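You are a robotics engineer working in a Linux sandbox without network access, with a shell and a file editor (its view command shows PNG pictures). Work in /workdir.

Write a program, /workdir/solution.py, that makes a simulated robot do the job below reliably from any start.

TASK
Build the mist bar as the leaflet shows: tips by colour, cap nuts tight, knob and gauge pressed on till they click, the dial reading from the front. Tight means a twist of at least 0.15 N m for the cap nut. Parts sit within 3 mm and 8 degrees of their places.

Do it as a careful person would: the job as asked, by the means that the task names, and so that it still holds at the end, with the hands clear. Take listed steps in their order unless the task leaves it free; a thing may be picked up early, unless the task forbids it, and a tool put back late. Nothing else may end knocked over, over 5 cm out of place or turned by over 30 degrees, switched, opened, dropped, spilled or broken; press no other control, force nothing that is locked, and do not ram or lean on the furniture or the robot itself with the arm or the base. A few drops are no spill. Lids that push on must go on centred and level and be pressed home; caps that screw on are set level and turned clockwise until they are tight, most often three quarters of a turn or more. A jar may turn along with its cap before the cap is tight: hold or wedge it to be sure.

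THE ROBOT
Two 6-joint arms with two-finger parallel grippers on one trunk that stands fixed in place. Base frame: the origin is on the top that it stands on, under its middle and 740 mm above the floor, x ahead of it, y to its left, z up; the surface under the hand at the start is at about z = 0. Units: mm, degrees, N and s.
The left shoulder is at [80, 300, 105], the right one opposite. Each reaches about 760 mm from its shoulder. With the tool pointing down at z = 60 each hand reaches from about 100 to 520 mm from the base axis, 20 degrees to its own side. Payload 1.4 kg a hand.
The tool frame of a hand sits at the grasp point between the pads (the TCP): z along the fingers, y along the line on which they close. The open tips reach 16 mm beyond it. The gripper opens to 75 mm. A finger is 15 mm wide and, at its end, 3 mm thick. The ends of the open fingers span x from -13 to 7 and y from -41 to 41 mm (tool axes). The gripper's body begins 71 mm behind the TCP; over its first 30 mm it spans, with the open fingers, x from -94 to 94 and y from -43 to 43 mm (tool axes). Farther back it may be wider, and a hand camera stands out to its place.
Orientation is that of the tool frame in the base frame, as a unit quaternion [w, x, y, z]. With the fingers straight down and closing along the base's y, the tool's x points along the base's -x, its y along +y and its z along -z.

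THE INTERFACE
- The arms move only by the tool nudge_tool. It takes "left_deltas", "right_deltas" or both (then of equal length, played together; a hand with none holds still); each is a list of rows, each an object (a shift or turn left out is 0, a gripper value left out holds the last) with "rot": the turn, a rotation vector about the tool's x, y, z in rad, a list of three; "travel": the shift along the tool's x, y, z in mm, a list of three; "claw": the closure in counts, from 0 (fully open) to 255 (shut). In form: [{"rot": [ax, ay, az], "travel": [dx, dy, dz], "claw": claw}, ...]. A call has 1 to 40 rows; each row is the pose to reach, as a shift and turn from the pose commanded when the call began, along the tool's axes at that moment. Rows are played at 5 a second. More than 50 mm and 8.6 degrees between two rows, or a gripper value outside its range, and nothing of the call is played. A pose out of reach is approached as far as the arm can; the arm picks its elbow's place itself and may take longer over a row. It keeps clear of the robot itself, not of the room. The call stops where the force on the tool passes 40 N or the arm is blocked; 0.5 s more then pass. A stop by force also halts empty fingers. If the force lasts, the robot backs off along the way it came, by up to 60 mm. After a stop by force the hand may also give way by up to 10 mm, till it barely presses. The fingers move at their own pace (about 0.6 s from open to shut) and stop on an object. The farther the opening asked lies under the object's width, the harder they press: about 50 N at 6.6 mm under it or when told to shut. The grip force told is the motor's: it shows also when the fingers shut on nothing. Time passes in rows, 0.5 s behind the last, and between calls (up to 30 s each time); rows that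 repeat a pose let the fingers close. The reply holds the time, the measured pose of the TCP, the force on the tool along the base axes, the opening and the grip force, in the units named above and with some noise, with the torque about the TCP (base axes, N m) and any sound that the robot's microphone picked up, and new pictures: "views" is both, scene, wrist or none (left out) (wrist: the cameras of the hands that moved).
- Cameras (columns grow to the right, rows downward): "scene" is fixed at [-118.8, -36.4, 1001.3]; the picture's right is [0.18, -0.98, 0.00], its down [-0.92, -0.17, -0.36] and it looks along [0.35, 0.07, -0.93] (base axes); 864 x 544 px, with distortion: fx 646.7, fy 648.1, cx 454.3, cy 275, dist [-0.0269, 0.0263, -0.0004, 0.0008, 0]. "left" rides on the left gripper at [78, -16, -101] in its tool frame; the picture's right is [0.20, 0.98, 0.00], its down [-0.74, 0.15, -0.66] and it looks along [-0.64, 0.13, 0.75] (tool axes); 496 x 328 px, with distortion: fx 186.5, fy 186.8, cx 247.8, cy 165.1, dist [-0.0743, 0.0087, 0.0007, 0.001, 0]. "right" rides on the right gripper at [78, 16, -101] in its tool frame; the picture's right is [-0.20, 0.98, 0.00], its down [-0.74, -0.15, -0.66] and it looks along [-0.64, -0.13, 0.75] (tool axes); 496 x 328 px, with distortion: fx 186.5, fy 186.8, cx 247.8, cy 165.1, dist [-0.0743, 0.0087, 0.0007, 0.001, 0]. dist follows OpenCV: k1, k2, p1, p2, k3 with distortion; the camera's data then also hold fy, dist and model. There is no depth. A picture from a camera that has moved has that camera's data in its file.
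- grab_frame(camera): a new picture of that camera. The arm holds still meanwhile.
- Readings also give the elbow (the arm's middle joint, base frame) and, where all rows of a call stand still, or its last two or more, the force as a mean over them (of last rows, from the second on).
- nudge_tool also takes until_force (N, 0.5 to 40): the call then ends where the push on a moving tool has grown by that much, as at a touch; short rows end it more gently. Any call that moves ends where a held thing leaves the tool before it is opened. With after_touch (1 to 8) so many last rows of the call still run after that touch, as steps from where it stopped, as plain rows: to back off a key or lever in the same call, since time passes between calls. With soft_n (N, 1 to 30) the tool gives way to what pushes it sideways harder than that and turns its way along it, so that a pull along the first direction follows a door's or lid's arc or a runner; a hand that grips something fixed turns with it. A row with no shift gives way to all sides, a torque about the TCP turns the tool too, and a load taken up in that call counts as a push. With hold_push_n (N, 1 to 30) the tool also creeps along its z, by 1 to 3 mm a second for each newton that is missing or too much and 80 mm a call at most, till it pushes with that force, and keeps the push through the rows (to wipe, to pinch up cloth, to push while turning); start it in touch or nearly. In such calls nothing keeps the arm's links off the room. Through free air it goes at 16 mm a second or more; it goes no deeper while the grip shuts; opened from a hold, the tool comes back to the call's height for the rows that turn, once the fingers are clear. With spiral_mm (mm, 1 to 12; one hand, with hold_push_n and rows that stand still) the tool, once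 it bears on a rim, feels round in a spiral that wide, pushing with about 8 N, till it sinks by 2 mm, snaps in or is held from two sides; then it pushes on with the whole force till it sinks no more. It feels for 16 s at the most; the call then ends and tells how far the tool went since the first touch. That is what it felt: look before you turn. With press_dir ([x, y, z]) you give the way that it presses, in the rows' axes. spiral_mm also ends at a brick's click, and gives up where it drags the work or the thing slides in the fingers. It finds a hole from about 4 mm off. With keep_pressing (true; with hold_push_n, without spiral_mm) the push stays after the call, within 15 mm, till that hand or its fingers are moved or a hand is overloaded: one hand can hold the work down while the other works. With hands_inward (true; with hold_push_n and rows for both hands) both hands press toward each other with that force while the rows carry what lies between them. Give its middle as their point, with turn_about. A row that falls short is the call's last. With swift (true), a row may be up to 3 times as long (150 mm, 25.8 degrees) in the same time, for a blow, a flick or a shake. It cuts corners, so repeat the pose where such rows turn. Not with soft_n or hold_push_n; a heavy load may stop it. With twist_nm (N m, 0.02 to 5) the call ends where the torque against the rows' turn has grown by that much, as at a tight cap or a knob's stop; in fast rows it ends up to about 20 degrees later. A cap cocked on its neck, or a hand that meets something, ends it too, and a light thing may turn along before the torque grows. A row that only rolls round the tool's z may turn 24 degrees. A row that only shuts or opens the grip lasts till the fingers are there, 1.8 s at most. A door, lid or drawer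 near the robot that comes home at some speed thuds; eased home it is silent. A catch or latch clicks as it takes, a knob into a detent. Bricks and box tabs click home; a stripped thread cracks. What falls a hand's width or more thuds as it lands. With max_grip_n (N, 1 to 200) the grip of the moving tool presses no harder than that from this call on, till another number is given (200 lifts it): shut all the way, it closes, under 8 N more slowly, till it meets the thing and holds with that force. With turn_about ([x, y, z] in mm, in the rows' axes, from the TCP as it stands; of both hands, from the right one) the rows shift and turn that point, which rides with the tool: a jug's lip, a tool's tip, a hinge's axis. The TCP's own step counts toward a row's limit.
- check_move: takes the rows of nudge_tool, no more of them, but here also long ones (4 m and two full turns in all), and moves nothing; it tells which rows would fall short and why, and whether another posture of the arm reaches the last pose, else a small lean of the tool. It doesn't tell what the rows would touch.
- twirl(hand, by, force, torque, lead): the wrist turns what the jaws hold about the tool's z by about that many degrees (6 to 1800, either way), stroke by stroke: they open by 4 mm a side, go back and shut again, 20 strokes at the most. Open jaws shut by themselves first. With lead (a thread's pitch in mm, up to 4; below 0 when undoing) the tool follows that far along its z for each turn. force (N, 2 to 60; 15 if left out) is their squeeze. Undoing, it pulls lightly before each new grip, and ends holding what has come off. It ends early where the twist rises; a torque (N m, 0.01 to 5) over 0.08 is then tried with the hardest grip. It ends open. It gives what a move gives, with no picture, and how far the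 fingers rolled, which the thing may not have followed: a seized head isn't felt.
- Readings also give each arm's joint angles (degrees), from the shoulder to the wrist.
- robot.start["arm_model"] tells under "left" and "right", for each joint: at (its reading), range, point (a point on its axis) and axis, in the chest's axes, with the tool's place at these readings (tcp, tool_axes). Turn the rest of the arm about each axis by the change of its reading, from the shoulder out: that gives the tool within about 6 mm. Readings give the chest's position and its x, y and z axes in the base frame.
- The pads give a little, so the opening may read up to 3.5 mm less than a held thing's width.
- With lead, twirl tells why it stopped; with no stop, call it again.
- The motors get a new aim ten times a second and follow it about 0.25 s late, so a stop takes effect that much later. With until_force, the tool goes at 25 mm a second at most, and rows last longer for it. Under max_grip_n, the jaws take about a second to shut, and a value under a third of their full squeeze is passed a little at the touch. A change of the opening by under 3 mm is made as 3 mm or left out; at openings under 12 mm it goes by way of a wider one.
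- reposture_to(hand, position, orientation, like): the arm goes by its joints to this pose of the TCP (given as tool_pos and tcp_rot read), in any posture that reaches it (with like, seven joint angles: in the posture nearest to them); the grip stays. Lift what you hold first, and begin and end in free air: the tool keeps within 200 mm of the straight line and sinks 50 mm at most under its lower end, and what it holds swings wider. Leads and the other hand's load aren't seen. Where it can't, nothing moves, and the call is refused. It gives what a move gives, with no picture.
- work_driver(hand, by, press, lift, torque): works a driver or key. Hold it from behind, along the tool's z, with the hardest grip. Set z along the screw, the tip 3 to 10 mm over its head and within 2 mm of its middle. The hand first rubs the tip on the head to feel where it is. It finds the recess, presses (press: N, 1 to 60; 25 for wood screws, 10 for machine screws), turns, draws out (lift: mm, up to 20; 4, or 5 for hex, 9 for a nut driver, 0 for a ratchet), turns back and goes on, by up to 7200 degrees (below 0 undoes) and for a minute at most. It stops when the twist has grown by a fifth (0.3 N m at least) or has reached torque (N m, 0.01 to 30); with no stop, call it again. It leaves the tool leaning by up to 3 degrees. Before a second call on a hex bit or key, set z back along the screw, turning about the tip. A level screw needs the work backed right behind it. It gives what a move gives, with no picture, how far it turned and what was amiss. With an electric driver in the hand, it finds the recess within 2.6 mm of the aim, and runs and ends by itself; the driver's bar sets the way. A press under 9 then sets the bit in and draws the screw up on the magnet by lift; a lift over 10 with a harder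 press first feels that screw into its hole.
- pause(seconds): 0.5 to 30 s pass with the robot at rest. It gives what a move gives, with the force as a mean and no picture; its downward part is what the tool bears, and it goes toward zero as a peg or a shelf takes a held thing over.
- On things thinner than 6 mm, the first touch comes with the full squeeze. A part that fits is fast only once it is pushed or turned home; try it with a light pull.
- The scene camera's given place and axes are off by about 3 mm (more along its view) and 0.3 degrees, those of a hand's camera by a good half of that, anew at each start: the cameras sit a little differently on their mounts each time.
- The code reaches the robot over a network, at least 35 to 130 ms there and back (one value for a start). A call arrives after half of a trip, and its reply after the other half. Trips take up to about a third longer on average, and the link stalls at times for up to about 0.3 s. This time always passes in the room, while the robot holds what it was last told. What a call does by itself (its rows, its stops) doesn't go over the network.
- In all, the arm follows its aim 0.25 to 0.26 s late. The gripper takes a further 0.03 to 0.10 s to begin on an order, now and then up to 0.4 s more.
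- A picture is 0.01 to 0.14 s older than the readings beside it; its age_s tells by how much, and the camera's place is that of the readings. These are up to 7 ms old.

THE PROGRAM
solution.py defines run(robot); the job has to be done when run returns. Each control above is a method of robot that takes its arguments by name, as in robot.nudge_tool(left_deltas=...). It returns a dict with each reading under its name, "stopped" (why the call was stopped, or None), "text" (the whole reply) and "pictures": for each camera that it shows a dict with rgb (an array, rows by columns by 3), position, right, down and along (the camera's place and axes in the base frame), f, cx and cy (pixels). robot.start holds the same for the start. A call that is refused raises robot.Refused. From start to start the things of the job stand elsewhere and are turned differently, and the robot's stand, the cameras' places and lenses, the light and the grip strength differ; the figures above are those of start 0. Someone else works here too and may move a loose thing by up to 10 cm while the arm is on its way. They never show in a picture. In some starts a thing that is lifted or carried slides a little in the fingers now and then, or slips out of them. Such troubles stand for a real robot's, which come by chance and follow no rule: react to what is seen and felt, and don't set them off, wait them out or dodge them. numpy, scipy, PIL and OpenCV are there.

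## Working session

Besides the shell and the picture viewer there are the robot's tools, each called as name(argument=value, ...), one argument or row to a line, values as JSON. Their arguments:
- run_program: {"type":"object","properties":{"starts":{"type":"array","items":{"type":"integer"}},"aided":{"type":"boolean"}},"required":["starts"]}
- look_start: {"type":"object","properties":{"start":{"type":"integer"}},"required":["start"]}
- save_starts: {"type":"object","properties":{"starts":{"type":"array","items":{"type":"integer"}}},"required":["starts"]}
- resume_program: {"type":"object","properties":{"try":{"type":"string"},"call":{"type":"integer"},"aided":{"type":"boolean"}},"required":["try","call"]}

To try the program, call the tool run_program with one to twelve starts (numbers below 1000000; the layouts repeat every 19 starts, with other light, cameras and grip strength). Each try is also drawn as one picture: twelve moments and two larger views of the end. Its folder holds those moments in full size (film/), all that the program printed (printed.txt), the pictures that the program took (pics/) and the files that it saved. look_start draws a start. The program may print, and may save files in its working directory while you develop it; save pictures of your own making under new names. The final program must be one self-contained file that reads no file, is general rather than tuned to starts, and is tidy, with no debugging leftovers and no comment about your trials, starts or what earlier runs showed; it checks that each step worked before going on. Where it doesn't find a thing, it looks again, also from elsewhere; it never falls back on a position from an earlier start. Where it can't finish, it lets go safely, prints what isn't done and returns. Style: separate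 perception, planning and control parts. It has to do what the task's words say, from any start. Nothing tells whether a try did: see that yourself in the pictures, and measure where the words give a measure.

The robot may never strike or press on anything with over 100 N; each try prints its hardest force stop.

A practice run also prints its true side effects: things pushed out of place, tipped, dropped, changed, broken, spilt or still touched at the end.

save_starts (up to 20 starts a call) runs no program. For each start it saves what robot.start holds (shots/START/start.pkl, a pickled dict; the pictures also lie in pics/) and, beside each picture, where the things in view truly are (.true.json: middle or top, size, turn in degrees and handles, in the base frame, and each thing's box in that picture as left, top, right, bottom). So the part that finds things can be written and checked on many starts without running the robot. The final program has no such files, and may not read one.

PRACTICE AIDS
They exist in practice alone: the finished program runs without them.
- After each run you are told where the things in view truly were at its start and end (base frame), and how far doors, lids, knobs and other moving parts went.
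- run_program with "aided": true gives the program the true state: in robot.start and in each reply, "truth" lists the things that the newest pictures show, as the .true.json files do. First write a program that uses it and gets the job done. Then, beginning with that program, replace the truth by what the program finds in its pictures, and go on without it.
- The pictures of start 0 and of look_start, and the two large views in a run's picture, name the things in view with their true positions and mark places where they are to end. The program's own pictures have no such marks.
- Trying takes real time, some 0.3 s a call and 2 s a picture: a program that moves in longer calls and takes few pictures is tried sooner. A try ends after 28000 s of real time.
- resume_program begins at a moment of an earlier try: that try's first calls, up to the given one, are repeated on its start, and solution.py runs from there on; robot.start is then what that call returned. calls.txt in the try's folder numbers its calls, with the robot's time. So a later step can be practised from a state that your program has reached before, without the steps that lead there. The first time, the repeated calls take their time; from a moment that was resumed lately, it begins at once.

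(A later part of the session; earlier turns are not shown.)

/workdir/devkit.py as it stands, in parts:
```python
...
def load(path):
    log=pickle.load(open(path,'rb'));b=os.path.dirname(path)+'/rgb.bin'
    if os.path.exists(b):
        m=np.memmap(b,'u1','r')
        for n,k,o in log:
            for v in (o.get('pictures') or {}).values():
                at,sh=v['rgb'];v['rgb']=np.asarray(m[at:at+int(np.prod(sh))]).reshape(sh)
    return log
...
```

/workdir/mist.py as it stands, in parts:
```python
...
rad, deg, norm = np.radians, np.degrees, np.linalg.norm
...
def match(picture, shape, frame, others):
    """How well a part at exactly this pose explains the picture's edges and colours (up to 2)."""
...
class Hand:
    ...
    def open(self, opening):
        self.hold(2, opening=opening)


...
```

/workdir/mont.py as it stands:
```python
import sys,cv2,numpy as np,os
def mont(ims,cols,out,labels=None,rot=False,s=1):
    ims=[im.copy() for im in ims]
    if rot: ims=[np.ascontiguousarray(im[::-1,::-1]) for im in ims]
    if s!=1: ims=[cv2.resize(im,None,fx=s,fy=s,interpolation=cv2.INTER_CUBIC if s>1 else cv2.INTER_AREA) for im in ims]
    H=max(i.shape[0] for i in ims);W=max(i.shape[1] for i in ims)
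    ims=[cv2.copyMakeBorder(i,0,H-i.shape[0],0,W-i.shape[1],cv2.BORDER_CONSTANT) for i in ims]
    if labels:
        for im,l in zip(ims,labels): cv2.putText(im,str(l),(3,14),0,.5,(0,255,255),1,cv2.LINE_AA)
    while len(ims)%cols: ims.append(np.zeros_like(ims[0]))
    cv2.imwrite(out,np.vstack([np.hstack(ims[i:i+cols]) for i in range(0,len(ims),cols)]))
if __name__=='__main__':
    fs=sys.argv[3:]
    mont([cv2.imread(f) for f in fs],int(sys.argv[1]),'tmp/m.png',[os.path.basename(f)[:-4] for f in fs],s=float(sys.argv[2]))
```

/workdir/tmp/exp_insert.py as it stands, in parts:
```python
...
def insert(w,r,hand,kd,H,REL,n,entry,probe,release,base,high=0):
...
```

```bash
cd /workdir; cat devkit.py dev_solution.py y4.py y3.py u6.py
```

```text
"""development only: recording wrapper, replay helpers, drawing"""
import pickle,os,time,glob
import numpy as np,cv2
import mist
from mist import *
from mont import mont
np.set_printoptions(precision=2,suppress=True,linewidth=190)
class Rec:
    def __init__(s,robot): s.r=robot;s.start=robot.start;s.log=[];s.Refused=robot.Refused;s.f=open('rgb.bin','wb');s.note('start',{},robot.start)
    def note(s,name,k,o):
        o=dict(o)
        if o.get('pictures'):
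            o['pictures']={c:dict(v) for c,v in o['pictures'].items()}
            for v in o['pictures'].values():
                a=np.ascontiguousarray(v['rgb']);v['rgb']=(s.f.tell(),a.shape);s.f.write(a.tobytes())
        s.log.append((name,k,o))
    def __getattr__(s,name):
        def f(**k):
            if len(s.log)>Dev.cap: raise SystemError('too many calls')
            o=getattr(s.r,name)(**k);s.note(name,{a:b for a,b in k.items() if 'deltas' not in a}|{'hand':k.get('hand') or ('left' if 'left_deltas' in k else 'right')},o);return o
        return f
    def save(s,name='log.pkl'): s.f.close();pickle.dump(s.log,open(name,'wb'))
    def truth(s): return merged_truth(s.log)
def load(path):
    log=pickle.load(open(path,'rb'));b=os.path.dirname(path)+'/rgb.bin'
    if os.path.exists(b):
        m=np.memmap(b,'u1','r')
        for n,k,o in log:
            for v in (o.get('pictures') or {}).values():
                at,sh=v['rgb'];v['rgb']=np.asarray(m[at:at+int(np.prod(sh))]).reshape(sh)
    return log
NAME={'green strainer':STRAINER,'black seal':SEAL,'cap nut':NUT,'brass valve spool':SPOOL,'orange valve knob':KNOB,'pressure gauge':GAUGE,**{c+' spray tip':TIPS[c] for c in TIPS}}
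def merged_truth(log):
    T=[]
    for n,k,o in log:
        for t in o.get('truth') or []:
            T=[u for u in T if not(u['name']==t['name'] and (norm(np.array(u['centre'])-t['centre'])<8 or t['name'] not in('green strainer','black seal','cap nut')))]+[t]
    return T
class Fake:
    def __init__(s,start): s.start=start
def replay(path):
    log=load(path);hands={h:Hand(Fake(log[0][2]),h) for h in('left','right')};pics=[]
    for h in hands.values(): h.picture.side=h.side;h.picture.call=0;pics.append(h.picture)
    for i,(n,k,o) in enumerate(log[1:],1):
        if 'left_tool_pos' in o:
            h=hands[k['hand']];h.take_in(o)
            if h.picture: h.picture.side=h.side;h.picture.call=i;pics.append(h.picture)
    return log,hands,pics
def draw(p,items,s=3,around=None,size=40,flip=True):
    im=cv2.resize(np.clip(p.rgb[...,::-1]*(125/p.table_colour[1]),0,255).astype('u1'),None,fx=s,fy=s,interpolation=cv2.INTER_CUBIC)
    for solid,T in items:
        if not p.lens.shows(p.pixels(apply(T,solid.middle)),-30): continue
        for u in outline_of(p,solid,T,[]).pixels: cv2.circle(im,tuple(int(v) for v in np.round(((u+.5)*s-.5)*8)),4,(255,0,255),-1,cv2.LINE_AA,3)
    if around is not None:
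        c=p.pixels(around).round().astype(int).clip(size,[495-size,327-size]);im=im[(c[1]-size)*s:(c[1]+size)*s,(c[0]-size)*s:(c[0]+size)*s]
    return im[::-1,::-1] if flip else im
def rim_fit(items):
    """items: (picture, shape, frame, others); prints dr,dz per rim"""
    from collections import defaultdict
    A=defaultdict(list)
    for p,sh,F,oth in items:
        o=outline_of(p,sh,F,oth)
        if len(o.pixels)<8: continue
        off,w=edge_offsets(p,o.pixels,o.normals,2.0)
        rr=norm(o.points[:,:2],axis=1);rad_=np.c_[unit(o.points[:,:2]),0*rr]
        jr=((p.pixels(apply(F,o.points+.01*rad_))-o.pixels)*o.normals).sum(1)/.01
        jz=((p.pixels(apply(F,o.points+.01*Z_AXIS))-o.pixels)*o.normals).sum(1)/.01
        for i in range(len(rr)):
            m=np.flatnonzero((abs(sh.profile[:,0]-rr[i])<1e-3)&(abs(sh.profile[:,1]-o.points[i,2])<1e-3))
            if len(m): A['rim',*map(float,sh.profile[m[0]])].append((jr[i],jz[i],off[i],w[i]))
            else: A['side',float(round(rr[i])),0].append((jr[i],0,off[i],w[i]))
    for k,a in sorted(A.items()):
        a=np.array(a);x=np.zeros(2)
        for _ in range(10):
            w=a[:,3]/(1+((a[:,2]-a[:,:2]@x)/.5)**2);N=a[:,:2].T@(w[:,None]*a[:,:2])+.01*np.eye(2);x=np.linalg.solve(N,a[:,:2].T@(w*a[:,2]))
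        if len(a)>20: print('   ',k,'n',len(a),'w%.2f'%a[:,3].mean(),'dr,dz',x)
def cached_scene(k):
    d=pickle.load(open(f'/workdir/tmp/scene{k}.pkl','rb'));hands={h:Hand(Fake(d['start']),h) for h in('left','right')}
    for s,h in hands.items(): h.arm.errors=d['errors'][s];h.arm.side=s
    sc=Scene([h.arm for h in hands.values()])
    sc.bar=Fixture([(b,pose()) for b in BAR_BLOCKS]+list(zip(PORT_SHAPES,map(pose,PORT_PLACES))),d['bar']);sc.leaflet=Fixture([(LEAFLET_BLOCK,pose())],d['leaf'])
    sc.boards=[Fixture(BOARD_BLOCKS+BOARD_LAYOUTS[i].pegs,p,BOARD_LAYOUTS[i]) for p,i in d['boards']];sc.loose=[Part(KINDS[i],p,1.5) for i,p in d['parts']];sc.bare_table=d['bare'];sc.patch_colours=TIP_COLOURS
    return hands,sc
def yt(T):
    yaw=heading_of(np.cross(T[:3,1],Z_AXIS));z=T[:3,2]
    return '%d/%d'%(round(deg(yaw)),round(deg(np.arctan2(z[:2]@(np.cos(yaw),np.sin(yaw)),-z[2]))))
def truth_of(r,kind,near):
    T=[t for t in (r.log[-1][2].get('truth') or []) if NAME.get(t['name']) is kind]
    if not T: return None
    t=min(T,key=lambda t:norm(np.array(t['centre'])-near));return t
def tstr(r,kind,near):
    t=truth_of(r,kind,near)
    return 'T?' if t is None or norm(np.array(t['centre'])-near)>40 else 'T%s t%d z%s'%(np.round(np.array(t['centre'])-near,1).tolist(),t['tilt'],t['foot_top_z'])

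AIMS=[]
def log_aims():
    old=Hand.play
    def play(s,path,*a,**k):
        before=s.joints.copy();ok=old(s,path,*a,**k);r=s.reply
        AIMS.append(dict(side=s.side,before=before,aim=np.array(path[-1]),q=s.joints.copy(),F=r[s.side+'_force'],M=r.get(s.side+'_mean force'),T=r[s.side+'_ft_torque'],ok=ok,k=list(k),t=r['time_s'],n=len(path)))
        return ok
    Hand.play=play

class Replay:
    Refused=RuntimeError
    def __init__(s,path): s.log=load(path);s.start=s.log[0][2];s.i=0
    def __getattr__(s,name):
        def f(**k):
            s.i+=1;assert s.log[s.i][0]==name,(s.i,name,s.log[s.i][0]);return s.log[s.i][2]
        return f
def calibrated(path,n=27):
    log,hands,pics=replay(path);sv=[p for p in pics if p.call<n]
    sc=Scene([h.arm for h in hands.values()]);sc.calibrate(sv);sc.find_fixtures(sv);sc.find_parts(sv);sc.refine_calibration(sv)
    return log,hands,{p.call:p for p in pics},sc

class Dev: r=None;log=None;shots=[];cap=1300;notes=[]
def trace(*a): print(*[x for x in a if x is not None],file=Dev.log,flush=True)
def local(hand,v):
    y=unit(hand.tool[:3,1]*(1,1,0));x=np.cross(y,Z_AXIS);return '(%.1f %.1f %.1f)'%(v@x,v@y,v[2])
def truth(kind,near,hand=None):
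    t=truth_of(Dev.r,kind,near)
    if t is None or norm(np.array(t['centre'])-near)>40: return 'T?'
    d=np.array(t['centre'])-near
    return 'T%s t%d z%d-%d'%(local(hand,d-(1.3,.3,0)) if hand else '(%.1f %.1f %.1f)'%tuple(d),t['tilt'],*t['foot_top_z'])
def snap(hand,items,c,tag):
    im=np.ascontiguousarray(draw(hand.look(),items,4,c,36));cv2.putText(im,tag,(3,18),0,.7,(0,255,255),1,cv2.LINE_AA);Dev.shots.append(im)
def shot(h,port): snap(h.hand,[(h.kind.shape,h.shown[0])],h.shown[0][:3,3],h.kind.name[:6]+' %d'%len(Dev.r.log))
def keep(tag,**k): Dev.notes.append(pickle.loads(pickle.dumps(dict(tag=tag,call=len(Dev.r.log)-1,**k))))
def calls(): return len(Dev.r.log)
def yaw_of(kind,near):
    t=truth_of(Dev.r,kind,near);return t and 'yaw %d'%t['yaw']
def heard(hand): return hand.reply['text'].partition('heard:')[2].split('\n')[0]
def begin(robot):
    Dev.r=Rec(robot);Dev.log=open('log.txt','w')
    for f in(trace,local,truth,shot,snap,yt,calls,yaw_of,heard,keep): setattr(mist,f.__name__,f)
    return Dev.r
def end():
    Dev.r.save();pickle.dump(Dev.notes,open('notes.pkl','wb'))
    if Dev.shots: mont(Dev.shots,10,'shots.png',s=.5)

def holds(run):
    """each hold of a run: dict with kind, note, and the list of (picture, note, truth)"""
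    log=load(f'/workdir/runs/{run}/log.pkl');notes=pickle.load(open(f'/workdir/runs/{run}/notes.pkl','rb'));out=[]
    def pic(h,i):
        while not (log[i][2].get('pictures') or {}).get(h.side): i-=1
        h.take_in(log[i][2]);h.picture.call=i;return h.picture
    for n in notes:
        if n['tag']=='hold':
            h=Hand(Fake(log[0][2]),n['side']);h.arm.errors=n['errors'];kind=KINDS[n['kind']]
            sc=Scene([h.arm]);sc.bar=Fixture([(b,pose()) for b in BAR_BLOCKS]+list(zip(PORT_SHAPES,map(pose,PORT_PLACES))),n['bar'])
            sc.stacks=[[Part(KINDS[k],p) for k,p in s] for s in n['stacks']]
            out.append(dict(run=run,kind=kind,note=n,scene=sc,hand=h,seq=[],log=log))
        elif n['tag']!='seen': continue
        p=pic(h,n['call'])
        if out[-1]['seq'] and out[-1]['seq'][-1][0].call==p.call: continue
        c=apply(p.tool@n['grip'],kind.shape.middle)
        T=[t for t in log[p.call][2].get('truth') or [] if NAME.get(t['name']) is kind and norm(np.array(t['centre'])-c)<40]
        out[-1]['seq'].append((p,n,min(T,key=lambda t:norm(np.array(t['centre'])-c)) if T else None))
    return out

def scene_state(sc):
    P=lambda ps:[(KINDS.index(p.kind),p.pose) for p in ps]
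    return dict(bar=sc.bar.pose,leaf=sc.leaflet and sc.leaflet.pose,boards=[(b.pose,BOARD_LAYOUTS.index(b.layout)) for b in sc.boards],loose=P(sc.loose),stacks=[P(s) for s in sc.stacks])
def scene_from(d,arms):
    sc=Scene(arms);P=lambda ps:[Part(KINDS[i],p,1.5) for i,p in ps]
    sc.bar=Fixture([(b,pose()) for b in BAR_BLOCKS]+list(zip(PORT_SHAPES,map(pose,PORT_PLACES))),d['bar']);sc.leaflet=d['leaf'] is not None and Fixture([(LEAFLET_BLOCK,pose())],d['leaf'])
    sc.boards=[Fixture(BOARD_BLOCKS+BOARD_LAYOUTS[i].pegs,p,BOARD_LAYOUTS[i]) for p,i in d['boards']];sc.loose=P(d['loose']);sc.stacks=[P(s) for s in d['stacks']]
    return sc
def case(tag,h,**k):
    h.hand.look()
    keep(tag,kind=KINDS.index(h.kind),side=h.hand.side,errors=h.hand.arm.errors,scene=scene_state(h.scene),part=h.move.part.pose,frame=h.hold and h.hold.frame,move=id(h),**k)
_begin=begin
def begin(robot):
    r=_begin(robot);mist.case=case;return r
def cases(run,tag):
    log=load(f'/workdir/runs/{run}/log.pkl');hands={s:Hand(Fake(log[0][2]),s) for s in('left','right')}
    for n in pickle.load(open(f'/workdir/runs/{run}/notes.pkl','rb')):
        if n['tag'] not in tag.split() or 'scene' not in n: continue
        h=hands[n['side']];h.arm.errors=n['errors'];i=n['call'];h.take_in(log[i][2]);p=h.picture;p.call=i;kind=KINDS[n['kind']]
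        sc=scene_from(n['scene'],[x.arm for x in hands.values()])
        part=Part(kind,n['part'] if n['frame'] is None else p.tool@n['frame']);sc.loose=[x for x in sc.loose if norm(x.pose-n['part'])>1e-6]
        T=[t for t in log[i][2].get('truth') or [] if NAME.get(t['name']) is kind and norm(np.array(t['centre'])-part.middle)<45]
        yield p,part,sc,min(T,key=lambda t:norm(np.array(t['centre'])-part.middle)) if T else None,n
import sys
sys.path.insert(0,'/workdir')
import devkit,mist
def run(robot):
    r=devkit.begin(robot)
    try: mist.run(r)
    finally: devkit.end()
import sys
from devkit import *
ims=[]
for a in sys.argv[1:]:
    run,rng=a.split(':');lo,hi=map(int,rng.split('-'));seen=set()
    for p,part,sc,t,n in cases(run,'track closed slip held'):
        if lo<=p.call<=hi and p.call not in seen:
            seen.add(p.call)
            im=np.ascontiguousarray(draw(p,part.solids() if len(seen)%2==0 or 1 else [],4,part.middle,34));cv2.putText(im,'%s %d %s'%(run[-2:],p.call,n['tag']),(3,18),0,.6,(0,255,255),1,cv2.LINE_AA);ims.append(im)
mont(ims,6,'tmp/m.png',s=1)
# planner: all steps on cached scenes + random dropped parts
import sys
from devkit import *
mist.trace=lambda *a:None
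rng=np.random.default_rng(0)
for k in map(int,sys.argv[1:]):
    hands,sc=cached_scene(k);pl=Planner(sc,[h.arm for h in hands.values()]);out=[];t0=time.time()
    for kind,port in leaflet_steps(sc.patch_colours):
        n=0
        while True:
            m=pl.next_move(kind,sc.seat_of(kind,port));n+=1
            if m is None or n>4: out.append('NONE '+kind.name);break
            sc.loose.remove(m.part)
            if is_on_table(m.goal): sc.loose.append(Part(kind,m.goal,1.5));continue
            sc.stacks[port].append(Part(kind,m.goal));out.append('%s%d%s:%.0f'%(kind.name[:3],port,'+'*(n-1),m.cost));break
    print(k,'%.0fs'%(time.time()-t0),*out,flush=True)
from u3 import *
def scene_of(k):
    log,hands,pics=L(k)
    sc=Scene([h.arm for h in hands.values()]);sc.calibrate(pics);sc.find_fixtures(pics);sc.find_parts(pics);sc.refine_calibration(pics)
    return log,hands,pics,sc
if __name__=='__main__':
  for k in map(int,sys.argv[1:]):
    t0=time.time();log,hands,pics,sc=scene_of(k);T=merged_truth(log);out=[];E=[]
    for kd in KINDS:
        if sc.missing(kd): out.append('MISSING '+kd.name)
    for f in sc.loose:
        tr=[t for t in T if NAME.get(t['name']) is f.kind]
        t=min(tr,key=lambda t:norm(f.middle-t['centre']));e=f.middle-t['centre'];E.append(e)
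        lean=deg(np.arccos(f.axis[2].clip(-1,1)))
        if norm(e+(1,0,0))>2.2 or f.score<1.15 or lean>5 or t['tilt']: out.append('%s %.2f (%.1f %.1f %.1f)'%(f.kind.name,f.score,*e)+(' L%.0f/%d'%(lean,t['tilt']) if lean>5 or t['tilt'] else ''))
    print(k,'%.0fs'%(time.time()-t0),np.mean(E,0),np.std(E,0),' | '.join(out),flush=True)
    pickle.dump(dict(errors={s:h.arm.errors for s,h in hands.items()},bar=sc.bar.pose,leaf=sc.leaflet.pose,boards=[(b.pose,BOARD_LAYOUTS.index(b.layout)) for b in sc.boards],parts=[(KINDS.index(p.kind),p.pose) for p in sc.loose],bare=sc.bare_table,start={a:b for a,b in log[0][2].items()}),open(f'tmp/scene{k}.pkl','wb'))
```

```bash
cd /workdir; mkdir -p bak/ctx_$(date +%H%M); cp -r src bak/ctx_$(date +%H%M)/; ls runs | tail -8; cut -c1-170 runs/026_start7/log.txt | sed -n 1,400p | grep -n "" | sed -n 60,200p
```

```text
024_start3
024_start4
024_start5
025_start0
026_start0
026_start4
026_start6
026_start7
60:   hover 5 (0.3 -0.1 -1.7) lean 1 T(-2.9 2.2 2.0) t2 z50-87
61:  peck 5.2 [0.4, 1.5, -0.2]
62:  sunk 1 -1.5 tips 48.2 T(-2.5 0.4 2.1) t2 z33-69
63:  home? T(-0.3 0.9 0.6) t0 z26-62 yaw -170
64:   seen_on 1.21 0.90 -0.4
65:seal 1 right 60/10 45/10 cost 1.8 [231.31  83.7   13.85] -> [376.28  -0.91  53.  ] call 171
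66:   track 1.84 (0.5 1.6 0.0) T(1.8 0.1 0.1) t0 z12-16
67:   track 1.74 (0.3 0.6 0.0) T(2.2 -0.5 0.1) t0 z12-16
68:  floor 8.2 err 2.6 [-0.8, -2.0, 2.9]
69:   track 1.38 (-1.6 0.1 -0.0) T(3.1 0.9 -2.5) t0 z12-16
70:   track 1.52 (-0.5 0.3 -0.0) T(3.6 1.1 -2.5) t0 z12-16
71:   track 1.50 (-0.2 -0.3 -0.0) T(3.4 1.4 -2.5) t0 z12-16
72:   track 1.56 (0.1 -0.8 0.0) T(2.7 1.8 -2.5) t0 z12-16
73:   track 1.53 (0.6 -0.2 0.0) T(2.3 1.3 -2.5) t0 z12-16
74:  take tries 5 miss [ 0.17  0.37 -0.05]
75:  closed 15.5 mid [-2.24 -0.13 12.49] T(2.3 1.3 -1.5) t1 z12-17
76:   slip? 1.40/1.40 [-0.06 -0.17  0.14] 0 T(1.0 1.4 -2.1) t1 z40-45
77:   slip? 1.14/1.14 [ 0.05 -0.08  0.08] 0 T(0.3 0.8 0.5) t1 z89-93
78:  carry 45/9 189
79:   hover 2 (0.4 -3.9 -2.6) lean 1 T(-0.3 0.5 0.6) t1 z64-69
80:   rim z 0.2 then (1.5 -3.8 -0.0) T(0.1 1.4 0.1) t1 z62-66
81:   hover 6 (0.4 -0.6 -2.6) lean 0 T(0.4 0.2 0.6) t3 z64-69
82:  peck 3.6 [0.1, 1.0, 0.9]
83:  sunk 1 0.3 tips 52.7 T(0.5 0.5 0.9) t3 z55-60
84:  home? T(0.0 0.8 0.1) t0 z53-57 yaw -120
85:   seen_on 1.09 0.41 -0.8
86:seal 2 right 45/10 30/10 cost 1.9 [231.32 139.41  13.85] -> [376.35 -60.91  53.  ] call 207
87:   track 1.80 (-0.2 1.2 -0.0) T(1.6 -0.1 0.2) t0 z12-16
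88:   track 1.76 (0.2 0.7 0.0) T(2.0 -0.7 0.2) t0 z12-16
89:  floor 8.2 err 2.6 [-4.1, -9.3, 1.1]
90:   track 1.23 (-1.7 0.1 -0.0) T(3.3 0.4 -2.5) t0 z12-16
91:   track 1.23 (-0.1 -0.0 -0.0) T(3.3 0.5 -2.5) t0 z12-16
92:   track 1.24 (-0.3 0.2 -0.0) T(3.7 0.6 -2.5) t0 z12-16
93:   track 1.53 (1.6 -1.3 0.0) T(1.6 0.4 -2.5) t0 z12-16
94:   track 1.33 (-1.2 -0.3 -0.0) T(2.3 1.5 -2.5) t0 z12-16
95:   track 1.31 (-0.5 1.7 -0.0) T(3.8 0.7 -2.5) t0 z12-16
96:  take tries 5 miss [-0.09  0.4   2.05]
97:  closed 16.1 mid [-1.17  0.13 14.79] T(4.8 0.7 -1.5) t2 z13-17
98:   slip? 1.46/1.46 [-0.22 -0.08  0.11] 0 T(1.7 0.6 -1.4) t2 z42-47
99:   slip? 1.27/1.27 [-0.14 -0.11  0.12] 0 T(0.3 -0.1 1.2) t2 z87-91
100:  carry 30/10 226
101:   hover 2 (-1.5 -4.5 -2.3) lean 2 T(-0.6 0.4 0.8) t0 z65-69
102:   rim z 0.7 then (-0.5 -4.1 0.0) T(0.3 0.8 0.2) t1 z62-66
103:   hover 2 (0.1 0.1 -2.4) lean 1 T(-0.2 1.0 -0.2) t1 z64-69
104:  peck 5.2 [-2.9, -1.7, 0.0]
105:  sunk 1 -1.3 tips 52.9 T(1.3 0.1 0.5) t0 z53-57
106:  home? T(0.6 0.4 0.1) t0 z53-57 yaw -97
107:   seen_on 1.10 0.39 0.8
108:seal 3 right 45/20 30/20 cost 4.9 [231.28 194.41  13.85] -> [ 376.42 -120.91   53.  ] call 240
109:   track 1.73 (0.1 1.6 -0.0) T(1.8 -0.6 0.1) t0 z12-16
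110:   track 1.71 (0.2 -0.5 0.0) T(1.3 -0.4 0.1) t0 z12-16
111:  floor 8.2 err 3.2 [2.1, 4.0, 5.5]
112:   track 1.50 (-3.0 -0.2 -0.0) T(3.3 1.9 -3.1) t0 z12-16
113:   track 1.53 (0.1 0.9 0.0) T(3.8 1.1 -3.1) t0 z12-16
114:   track 1.49 (-1.5 0.5 -0.0) T(5.2 1.9 -3.1) t0 z12-16
115:   track 1.55 (-0.1 0.2 -0.0) T(5.4 1.8 -3.1) t0 z12-16
116:   track 1.54 (1.0 -0.1 0.0) T(4.6 1.2 -3.1) t0 z12-16
117:   track 1.46 (-0.6 -0.4 -0.0) T(4.8 1.8 -3.1) t0 z12-16
118:  take tries 5 miss [0.61 1.03 1.08]
119:TROUBLE the fingers did not close on the seal 254
120:LOOK AGAIN 258
121:seal 3 right 105/20 0/20 cost 7.2 [231.06 194.96  13.85] -> [ 376.42 -120.91   53.  ] call 282
122:   track 1.63 (1.8 1.6 0.0) T(2.9 -0.3 0.2) t0 z12-16
123:   track 1.63 (0.7 0.2 0.0) T(3.4 -0.8 0.2) t0 z12-16
124:  floor 8.2 err 2.9 [0.3, 0.4, 3.7]
125:   track 1.51 (-3.0 0.6 -0.0) T(3.1 2.2 -2.7) t0 z12-16
126:   track 1.42 (-0.0 -1.2 0.0) T(2.0 2.0 -2.7) t0 z12-16
127:  take tries 2 miss [0.23 0.15 0.47]
128:  closed 15.3 mid [-1.03 -0.67 16.11] T(1.0 1.0 -2.7) t0 z12-16
129:   slip? 1.38/1.38 [-0.14  0.25  0.2 ] 0 T(2.0 1.0 -2.0) t0 z44-48
130:   slip? 1.28/1.28 [-0.07  0.08  0.17] 0 T(0.7 1.6 1.1) t1 z88-92
131:  carry 0/19 298
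132:   slip? 1.26/1.26 [-0.08  0.04  0.15] 0 T(0.8 1.3 1.1) t1 z74-78
133:   slip? 1.21/1.21 [-0.12  0.08  0.12] 0 T(0.1 0.8 1.2) t1 z66-71
134:   slip? 1.22/1.22 [-0.06  0.09  0.18] 0 T(1.0 -0.2 1.6) t2 z64-69
135:   hover 1 (-0.9 -3.7 -2.1) lean 1 T(-1.6 0.9 1.0) t2 z64-69
136:   slip? 1.19/1.19 [-0.11  0.1   0.16] 0 T(0.9 0.5 1.6) t1 z62-66
137:   slip? 1.19/1.19 [-0.09  0.05  0.14] 0 T(0.8 0.4 1.7) t1 z62-66
138:   slip? 1.17/1.17 [-0.11  0.04  0.15] 0 T(1.6 0.2 1.1) t1 z62-66
139:   rim z 0.6 then (-0.3 -3.8 0.1) T(-1.0 0.8 0.3) t1 z62-66
140:   slip? 1.21/1.21 [-0.04 -0.02  0.12] 0 T(1.1 0.2 0.5) t1 z62-66
141:   slip? 1.23/1.23 [-0.12 -0.08  0.06] 0 T(1.2 1.0 0.9) t1 z65-70
142:   hover 1 (-0.8 -0.3 -3.1) lean 0 T(-0.5 0.3 1.0) t1 z65-70
143:  peck 4.6 [-2.2, -1.5, -1.7]
144:  sunk 1 -1.3 tips 53.7 T(-0.1 -0.6 1.5) t0 z54-58
145:  home? T(-0.7 -0.4 0.1) t0 z53-57 yaw 157
146:   seen_on 1.06 0.43 0.1
147:red tip 1 right -15/10 45/10 cost 5.2 [ 318.17 -385.83   12.9 ] -> [376.28  -0.91  57.  ] call 310
148:   track 1.65 (-0.2 0.8 -0.0) T(0.8 1.0 0.1) t0 z4-22
149:   track 1.57 (-0.2 0.3 -0.0) T(0.9 0.7 0.1) t0 z4-22
150:  floor 7.0 err 1.1 [-1.2, 1.6, 6.1]
151:   track 1.46 (-0.8 0.7 -0.0) T(1.4 -0.2 -1.0) t0 z4-22
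152:   track 1.45 (1.1 -0.7 0.0) T(0.5 0.8 -1.0) t0 z4-22
153:   track 1.47 (-0.8 0.8 -0.0) T(1.1 -0.2 -1.0) t0 z4-22
154:   track 1.47 (-0.3 0.3 -0.0) T(1.3 -0.6 -1.0) t0 z4-22
155:  take tries 4 miss [-0.07  0.04 -0.29]
156:  closed 9.8 mid [-0.22  0.04 13.64] T(1.3 -0.6 -1.0) t0 z4-22
157:   slip? 1.25/1.25 [-0.35 -0.11  0.04] -0 T(1.6 0.5 -1.7) t0 z33-52
158:   slip? 1.30/1.30 [0.16 0.57 0.47] 0 T(2.3 0.1 0.0) t0 z87-105
159:  carry 45/10 327
160:   slip? 1.34/1.34 [-0.08  0.05  0.04] 0 T(1.8 0.5 -0.2) t0 z70-88
161:   slip? 1.31/1.31 [0.08 0.07 0.14] 0 T(1.4 0.3 -0.3) t0 z67-85
162:   slip? 1.20/1.21 [ 0.73 -1.33  1.35] -0 T(2.3 1.1 1.5) t1 z64-83
163:   hover 2 (0.0 -3.3 -1.6) lean 2 T(1.4 2.0 1.5) t1 z64-83
164:   rim z 1.0 then (0.7 -3.5 -0.1) T(2.0 1.8 0.0) t2 z62-80
165:   hover 2 (0.1 0.4 -2.9) lean 1 T(2.1 0.5 0.2) t1 z65-83
166:  peck 5.0 [-5.1, -5.5, -2.1]
167:  sunk 0 -0.0 tips 65.0 T(1.3 -0.5 0.1) t2 z57-76
168:  home? T? yaw 28
169:   seen_on 0.32 0.00 -4.1
170:LOOK AGAIN 341
171:red tip 1 right 124/12 45/12 cost 4.3 [366.85 -33.2   39.65] -> [182.11 -57.89   8.75] call 371
172:   track 1.16 (0.7 -0.6 0.0) T(1.0 0.3 1.4) t101 z28-53
173:   track 1.30 (-1.3 0.1 -0.0) T(0.4 1.4 1.4) t101 z28-53
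174:  floor 3.4 err 1.5 [-6.2, -4.2, 2.4]
175:   track 1.21 (0.2 0.2 0.0) T(0.7 1.4 -0.2) t101 z28-53
176:   track 1.24 (-0.3 -0.0 0.0) T(0.5 1.6 -0.2) t101 z28-53
177:  take tries 2 miss [-0.17 -0.48  0.41]
178:TROUBLE the fingers did not close on the red tip 382
179:LOOK AGAIN 386
180:red tip 1 right 127/12 90/12 cost 7.4 [368.68 -33.91  39.65] -> [144.     8.65   8.75] call 411
181:   track 1.17 (1.3 -0.3 0.0) T(0.9 0.7 1.4) t101 z28-53
182:   track 1.24 (0.4 0.1 0.0) T(1.2 0.4 1.4) t101 z28-53
183:  floor 3.4 err 1.8 [-3.0, -2.8, 2.6]
184:   track 1.27 (-3.0 0.3 -0.0) T(-0.1 3.1 -0.5) t101 z28-53
185:   track 1.25 (-0.3 0.1 -0.0) T(-0.2 3.4 -0.5) t101 z28-53
186:   track 1.20 (0.4 -0.2 0.0) T(-0.2 2.9 -0.5) t101 z28-53
187:  take tries 3 miss [ 0.22  0.12 -0.67]
188:  closed 9.7 mid [-1.81 -0.32 16.63] T(-1.2 1.9 0.5) t102 z30-54
189:   slip? 1.00/1.10 [-0.99  0.55 -1.86] -0 T(-0.7 2.6 -1.5) t102 z59-83
190:   slip? 1.25/1.25 [ 0.12 -0.03  0.13] -0 T(1.3 3.1 -4.2) t102 z81-105
191:  carry 90/11 428
192:  put down 1.43 [ 0.05 -0.97 -0.24] T(0.7 -0.0 0.4) t101 z-6-19
193:red tip 1 right 93/46 0/-36 cost 5.8 [144.25   3.01   6.65] -> [128.  48.   0.] call 434
194:   track 1.55 (-1.7 1.1 -0.0) T(1.8 1.8 0.4) t101 z-6-19
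195:   track 1.50 (2.2 0.9 0.0) T(2.8 -0.4 0.4) t101 z-6-19
196:  floor 3.4 err 2.5 [-0.8, -6.1, 9.6]
197:   track 1.15 (-9.0 0.1 -0.0) T(2.7 8.6 -2.1) t101 z-6-19
198:   track 0.91 (-3.5 -0.2 -0.0) T(2.6 12.0 -2.1) t101 z-6-19
199:   track 1.11 (-2.2 0.6 -0.0) T(3.2 14.3 -2.1) t101 z-6-19
200:   track 0.90 (-1.4 0.8 -0.0) T(4.0 15.6 -2.1) t101 z-6-19
```

```bash
cd /workdir; cat > z1.py <<'E'
import sys
from devkit import *
run,lo,hi=sys.argv[1],int(sys.argv[2]),int(sys.argv[3]);key=sys.argv[4]
log=load(f'runs/{run}/log.pkl')
for i in range(lo,hi):
    n,k,o=log[i];s=k['hand']
    T=[(t['centre'],t['tilt'],t['foot_top_z']) for t in o.get('truth') or [] if key in t['name']]
    print(i,n[:6],{a:b for a,b in k.items() if a not in('hand','position','like','orientation')},o[s+'_tool_pos'],o[s+'_force'],o[s+'_width'],o[s+'_grip_force'],T if len(T)<2 else [t for t in T if norm(np.array(t[0])-o[s+'_tool_pos'])<60],o['text'].partition('heard:')[2].split('\n')[0])
E
python z1.py 026_start7 330 343 "red"; python z1.py 026_start7 242 256 seal; ls runs/026_start7; cat runs/026_start7/printed.txt | tail -20
```

```text
330 nudge_ {'views': 'wrist'} [372.5, -1.8, 88.8] [3.5, 1.3, 0.2] 9.8 25.5 [([375.0, 4.0, 74.0], 1, [64.0, 83.0])] 
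331 nudge_ {'views': 'none'} [372.8, -2.3, 85.5] [-5.7, -5.0, -0.2] 9.8 25.4 [([375.0, 4.0, 71.0], 2, [62.0, 80.0])] 
332 nudge_ {'views': 'wrist'} [372.7, -2.1, 85.7] [-1.2, -1.5, 1.4] 9.8 25.0 [([375.0, 4.0, 71.0], 2, [62.0, 80.0])] 
333 nudge_ {'views': 'wrist'} [373.7, -3.1, 86.3] [-4.4, -4.2, -3.4] 9.8 25.6 [([375.0, 4.0, 71.0], 2, [62.0, 81.0])] 
334 nudge_ {'views': 'wrist'} [377.6, -4.3, 90.0] [-7.2, -6.3, -3.7] 9.8 25.3 [([379.0, 3.0, 75.0], 1, [66.0, 84.0])] 
335 nudge_ {'views': 'wrist'} [375.8, -4.2, 88.7] [-6.4, -7.8, -3.0] 9.8 25.1 [([379.0, 1.0, 74.0], 1, [65.0, 83.0])] 
336 nudge_ {'views': 'none'} [375.3, -5.0, 82.8] [0.7, 0.4, 0.2] 9.8 25.6 [([378.0, 0.0, 68.0], 2, [58.0, 77.0])] 
337 nudge_ {'views': 'none'} [374.8, -3.7, 81.3] [-5.1, -5.5, -2.1] 9.8 25.5 [([377.0, 1.0, 66.0], 2, [57.0, 76.0])] 
338 nudge_ {'views': 'none'} [375.1, -3.5, 82.6] [-6.7, -6.6, -3.2] 9.8 25.9 [([378.0, 2.0, 68.0], 2, [58.0, 77.0])] 
339 nudge_ {'views': 'none'} [375.6, -3.8, 83.0] [-0.1, 0.0, 0.7] 19.7 0.0 [([368.0, -32.0, 41.0], 101, [28.0, 53.0])] 
340 nudge_ {'views': 'wrist'} [375.3, -4.0, 107.8] [-2.3, -1.6, -1.2] 19.7 0.1 [([368.0, -32.0, 41.0], 101, [28.0, 53.0])] 
341 nudge_ {'views': 'wrist'} [292.9, -264.3, 133.3] [1.5, 0.9, 0.5] 0.0 42.2 [([368.0, -32.0, 41.0], 101, [28.0, 53.0])] 
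342 nudge_ {'views': 'wrist'} [260.3, -87.3, 133.9] [0.3, -1.2, -0.8] 0.0 42.2 [([368.0, -32.0, 41.0], 101, [28.0, 53.0])] 
242 repost {} [230.1, 181.6, 100.5] [0.2, 1.7, 0.2] 30.9 0.1 [] 
243 nudge_ {'views': 'wrist'} [230.0, 181.6, 100.2] [0.7, 1.3, -0.2] 30.9 0.0 [] 
244 nudge_ {'views': 'wrist'} [231.5, 185.9, 47.0] [-3.1, -8.0, -2.8] 30.9 0.2 [([232.0, 195.0, 14.0], 0, [12.0, 16.0])] 
245 nudge_ {'views': 'none'} [230.3, 187.8, 24.7] [-2.2, -6.3, -0.4] 30.9 0.0 [([232.0, 195.0, 14.0], 0, [12.0, 16.0])] 
246 nudge_ {'views': 'none'} [230.4, 187.9, 24.4] [2.1, 4.0, 5.5] 30.9 0.1 [([232.0, 195.0, 14.0], 0, [12.0, 16.0])] 
247 nudge_ {'views': 'wrist'} [231.0, 186.7, 31.0] [-0.2, -0.9, -0.2] 30.9 0.0 [([232.0, 195.0, 14.0], 0, [12.0, 16.0])] 
248 nudge_ {'views': 'wrist'} [227.6, 184.7, 32.7] [-3.1, -11.2, -2.6] 30.9 0.1 [([232.0, 195.0, 14.0], 0, [12.0, 16.0])] 
249 nudge_ {'views': 'wrist'} [227.7, 185.6, 31.3] [-3.4, -10.3, -2.0] 30.9 0.1 [([232.0, 195.0, 14.0], 0, [12.0, 16.0])] 
250 nudge_ {'views': 'wrist'} [226.7, 183.7, 31.4] [-3.2, -10.2, -2.4] 30.9 0.1 [([232.0, 195.0, 14.0], 0, [12.0, 16.0])] 
251 nudge_ {'views': 'wrist'} [227.3, 185.2, 31.5] [1.2, 2.9, 0.4] 30.9 0.0 [([232.0, 195.0, 14.0], 0, [12.0, 16.0])] 
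252 nudge_ {'views': 'wrist'} [228.4, 185.7, 32.6] [-0.9, -2.8, -1.1] 30.9 0.1 [([232.0, 195.0, 14.0], 0, [12.0, 16.0])] 
253 nudge_ {'views': 'wrist', 'max_grip_n': 14} [228.6, 186.7, 36.6] [-0.9, -1.4, 0.3] 0.0 24.2 [([232.0, 196.0, 14.0], 0, [12.0, 16.0])] 
254 nudge_ {'views': 'none'} [229.6, 186.4, 37.3] [1.9, 8.4, 1.9] 0.0 24.7 [([232.0, 196.0, 14.0], 1, [12.0, 16.0])] 
255 nudge_ {'views': 'none'} [229.2, 186.4, 36.7] [0.0, 0.0, 0.9] 0.0 24.3 [([232.0, 196.0, 14.0], 1, [12.0, 16.0])] 
calls.txt
film
film.png
log.pkl
log.txt
notes.pkl
pics
printed.txt
rgb.bin
shots.png
solution.py
Trying again, as the left hand does not reach far enough.
Trying again, as the fingers did not close on the seal.
Trying again, as the fingers did not close on the red tip.
Trying again, as the fingers did not close on the red tip.
Trying again, as the fingers did not close on the red tip.
Trying again, as the fingers did not close on the red tip.
Not done: the red tip on port 2 from the left.
Not done: the cap nut on port 2 from the left.
```

```bash
cd /workdir; cat > z2.py <<'E'
import sys
from devkit import *
run,lo,hi=sys.argv[1],int(sys.argv[2]),int(sys.argv[3])
log=load(f'runs/{run}/log.pkl')
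for i in range(lo,hi):
    n,k,o=log[i];s=k['hand']
    print(i,o[s+'_tool_pos'],o[s+'_joint angles'],[(t['name'][-8:],t['centre'],t['tilt'],t['foot_top_z']) for t in o.get('truth') or [] if norm((np.array(t['centre'])-o[s+'_tool_pos'])[:2])<25])
E
python z2.py 026_start7 328 341; python y4.py 026_start7:328-340; python - <<'E'
import sys;sys.path.insert(0,'/workdir')
from devkit import *
log=load('/workdir/runs/026_start7/log.pkl')
print(log[338][2]['text']);print(log[339][2]['text']); print(log[339][2]['truth'][:3])
E
```

```text
328 [376.6, -6.1, 90.9] [42.5, 39.1, 0.0, 58.9, 73.0, 88.3, -3.2] [('pray tip', [378.0, 0.0, 76.0], 0, [67.0, 85.0]), ('strainer', [377.0, 0.0, 44.0], 0, [26.0, 62.0]), ('ack seal', [377.0, 0.0, 55.0], 0, [53.0, 57.0])]
329 [375.2, -2.1, 89.8] [42.6, 39.6, 0.0, 58.4, 73.0, 87.1, -3.3] [('pray tip', [377.0, 4.0, 75.0], 1, [66.0, 84.0]), ('strainer', [377.0, 0.0, 44.0], 0, [26.0, 62.0]), ('ack seal', [377.0, 0.0, 55.0], 0, [53.0, 57.0])]
330 [372.5, -1.8, 88.8] [42.8, 39.9, 0.0, 58.2, 73.5, 86.8, -3.2] [('pray tip', [375.0, 4.0, 74.0], 1, [64.0, 83.0]), ('strainer', [377.0, 0.0, 44.0], 0, [26.0, 62.0]), ('ack seal', [377.0, 0.0, 55.0], 0, [53.0, 57.0])]
331 [372.8, -2.3, 85.5] [42.7, 40.5, 0.0, 57.9, 73.8, 86.8, -3.2] [('pray tip', [375.0, 4.0, 71.0], 2, [62.0, 80.0]), ('strainer', [377.0, 0.0, 44.0], 0, [26.0, 62.0]), ('ack seal', [377.0, 0.0, 55.0], 0, [53.0, 57.0])]
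332 [372.7, -2.1, 85.7] [42.7, 40.4, 0.0, 58.0, 73.7, 86.9, -3.2] [('pray tip', [375.0, 4.0, 71.0], 2, [62.0, 80.0]), ('strainer', [377.0, 0.0, 44.0], 0, [26.0, 62.0]), ('ack seal', [377.0, 0.0, 55.0], 0, [53.0, 57.0])]
333 [373.7, -3.1, 86.3] [42.5, 40.5, 0.0, 57.7, 74.0, 86.8, -3.1] [('pray tip', [375.0, 4.0, 71.0], 2, [62.0, 81.0]), ('strainer', [377.0, 0.0, 44.0], 0, [26.0, 62.0]), ('ack seal', [377.0, 0.0, 55.0], 0, [53.0, 57.0])]
334 [377.6, -4.3, 90.0] [42.5, 40.4, 0.0, 57.0, 74.1, 87.9, -3.1] [('pray tip', [379.0, 3.0, 75.0], 1, [66.0, 84.0]), ('strainer', [377.0, 0.0, 44.0], 0, [26.0, 62.0]), ('ack seal', [377.0, 0.0, 55.0], 0, [53.0, 57.0])]
335 [375.8, -4.2, 88.7] [42.8, 40.6, 0.0, 56.9, 74.4, 88.3, -3.0] [('pray tip', [379.0, 1.0, 74.0], 1, [65.0, 83.0]), ('strainer', [377.0, 0.0, 44.0], 0, [26.0, 62.0]), ('ack seal', [377.0, 0.0, 55.0], 0, [53.0, 57.0])]
336 [375.3, -5.0, 82.8] [42.7, 41.2, 0.0, 57.3, 74.3, 88.1, -3.1] [('pray tip', [378.0, 0.0, 68.0], 2, [58.0, 77.0]), ('strainer', [377.0, 0.0, 44.0], 0, [26.0, 62.0]), ('ack seal', [377.0, 0.0, 55.0], 0, [53.0, 57.0])]
337 [374.8, -3.7, 81.3] [42.9, 41.6, 0.0, 57.0, 74.4, 88.2, -2.9] [('pray tip', [377.0, 1.0, 66.0], 2, [57.0, 76.0]), ('strainer', [377.0, 0.0, 44.0], 1, [26.0, 62.0]), ('ack seal', [377.0, 1.0, 55.0], 1, [53.0, 57.0])]
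338 [375.1, -3.5, 82.6] [42.8, 41.9, 0.0, 56.2, 75.0, 88.1, -2.9] [('pray tip', [378.0, 2.0, 68.0], 2, [58.0, 77.0]), ('strainer', [377.0, 0.0, 44.0], 3, [26.0, 63.0]), ('ack seal', [377.0, 1.0, 55.0], 3, [53.0, 58.0])]
339 [375.6, -3.8, 83.0] [42.7, 41.8, 0.0, 56.3, 74.9, 88.1, -3.0] [('strainer', [377.0, 0.0, 44.0], 0, [26.0, 62.0]), ('ack seal', [378.0, 0.0, 55.0], 0, [53.0, 57.0])]
340 [375.3, -4.0, 107.8] [42.8, 42.9, 0.0, 48.7, 81.2, 88.1, -3.0] [('strainer', [377.0, 0.0, 44.0], 0, [26.0, 62.0]), ('ack seal', [378.0, 0.0, 55.0], 0, [53.0, 57.0])]
time_s: 638.6
left_tool_pos: [234.2, 354.0, 141.4]
left_tcp_rot: [-0.023, -0.17, 0.985, -0.03]
left_force: [-0.2, -0.1, -1.0]
left_ft_torque: [-0.02, -0.04, 0.0]
left_width: 0.0
left_grip_force: 44.4
left_joint angles: [-19.8, -7.0, 0.0, 108.2, 82.1, 87.1, -0.3]
left_elbow: [49.0, 296.1, 367.3]
right_tool_pos: [375.1, -3.5, 82.6]
right_tcp_rot: [0.051, -0.389, 0.919, 0.036]
right_force: [-6.7, -6.6, -3.2]
right_ft_torque: [0.09, -0.06, 0.01]
right_width: 9.8
right_grip_force: 25.9
right_joint angles: [42.8, 41.9, 0.0, 56.2, 75.0, 88.1, -2.9]
right_elbow: [204.0, -167.2, 301.9]
right joints allow a turn about the tool's z of: [120.0, -120.0]
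chest position: [-0.1, 0.2, 105.1]
chest axes: [[1.0, 0.0, 0.0], [0.0, 1.0, 0.0], [0.0, 0.0, 1.0]]
time_s: 640.0
left_tool_pos: [234.2, 354.0, 141.4]
left_tcp_rot: [-0.023, -0.17, 0.985, -0.03]
left_force: [0.0, 0.9, -0.3]
left_mean force: [0.14, -0.17, -0.11]
left_ft_torque: [0.01, 0.0, 0.03]
left_width: 0.0
left_grip_force: 44.3
left_joint angles: [-19.8, -7.0, 0.0, 108.2, 82.1, 87.1, -0.3]
left_elbow: [49.0, 296.1, 367.3]
right_tool_pos: [375.6, -3.8, 83.0]
right_tcp_rot: [0.052, -0.388, 0.919, 0.036]
right_force: [-0.1, 0.0, 0.7]
right_mean force: [1.06, 0.78, 0.18]
right_ft_torque: [0.02, 0.01, 0.01]
right_width: 19.7
right_grip_force: 0.0
right_joint angles: [42.7, 41.8, 0.0, 56.3, 74.9, 88.1, -3.0]
right_elbow: [204.0, -167.2, 301.9]
right joints allow a turn about the tool's z of: [120.0, -120.0]
chest position: [-0.1, 0.2, 105.1]
chest axes: [[1.0, 0.0, 0.0], [0.0, 1.0, 0.0], [0.0, 0.0, 1.0]]
[{'name': 'green strainer', 'centre': [377.0, -120.0, 44.0], 'size': [17.0, 17.0, 36.0], 'yaw': -170.0, 'tilt': 0, 'foot_top_z': [26.0, 62.0]}, {'name': 'black seal', 'centre': [377.0, -121.0, 55.0], 'size': [17.0, 17.0, 4.0], 'yaw': 157.0, 'tilt': 0, 'foot_top_z': [53.0, 57.0]}, {'name': 'red spray tip', 'centre': [368.0, -32.0, 41.0], 'size': [17.0, 17.0, 18.0], 'yaw': 28.0, 'tilt': 101, 'foot_top_z': [28.0, 53.0]}]
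```

View /workdir/tmp/m.png

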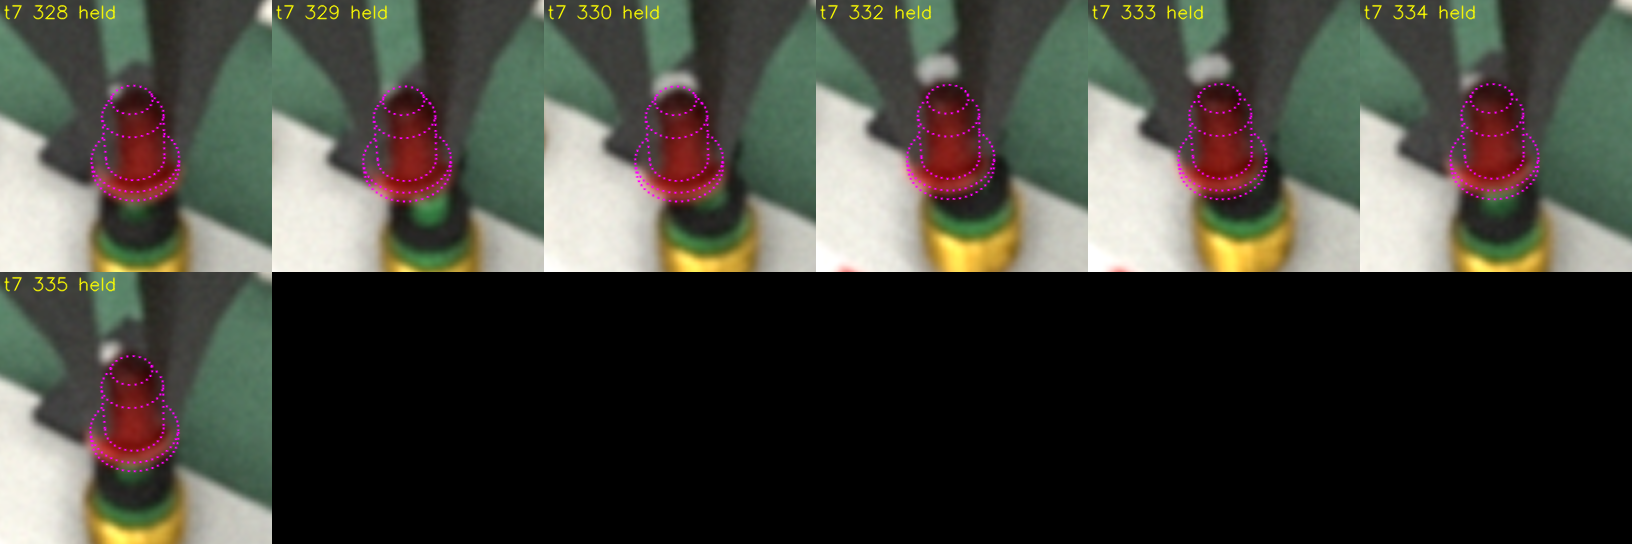

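```bash
cd /workdir; cat > z3.py <<'E'
import glob,re,numpy as np,collections,sys
D=collections.defaultdict(list)
for f in sorted(glob.glob('runs/02[2-9]_*/log.txt')+glob.glob('runs/0[3-9]*/log.txt')):
    for l in open(f):
        m=re.match(r'(\D+) \d (left|right) (-?\d+)/(-?\d+)',l)
        if m: cur=m
        m=re.match(r'  floor (\S+) err (\S+)',l)
        if m: D[int(cur[4])].append((float(m[2]),f[5:8]+f[14:-8],cur[1][-4:]))
for k in sorted(D):
    a=np.array([x[0] for x in D[k]]);print(k,len(a),'%.1f +- %.1f'%(a.mean(),a.std()),a.min(),a.max())
E
python z3.py; grep -h "rim z" runs/02[4-6]*/log.txt | awk '{print $3}' | sort -n | awk '{a[NR]=$1;s+=$1} END{print NR,s/NR,a[1],a[int(NR*.1)],a[int(NR*.5)],a[int(NR*.9)],a[NR]}'
```

```text
-39 2 4.0 +- 0.0 4.0 4.0
-12 2 1.8 +- 0.1 1.7 1.9
0 37 0.8 +- 1.5 -1.5 4.0
10 34 1.7 +- 1.1 -0.7 4.0
12 2 1.6 +- 0.2 1.5 1.8
20 13 1.4 +- 1.0 0.1 3.2
36 2 1.9 +- 0.0 1.8 1.9
46 7 1.5 +- 0.8 0.2 2.5
242 0.328512 -21.0 -1.2 -0.0 2.5 9.2
```

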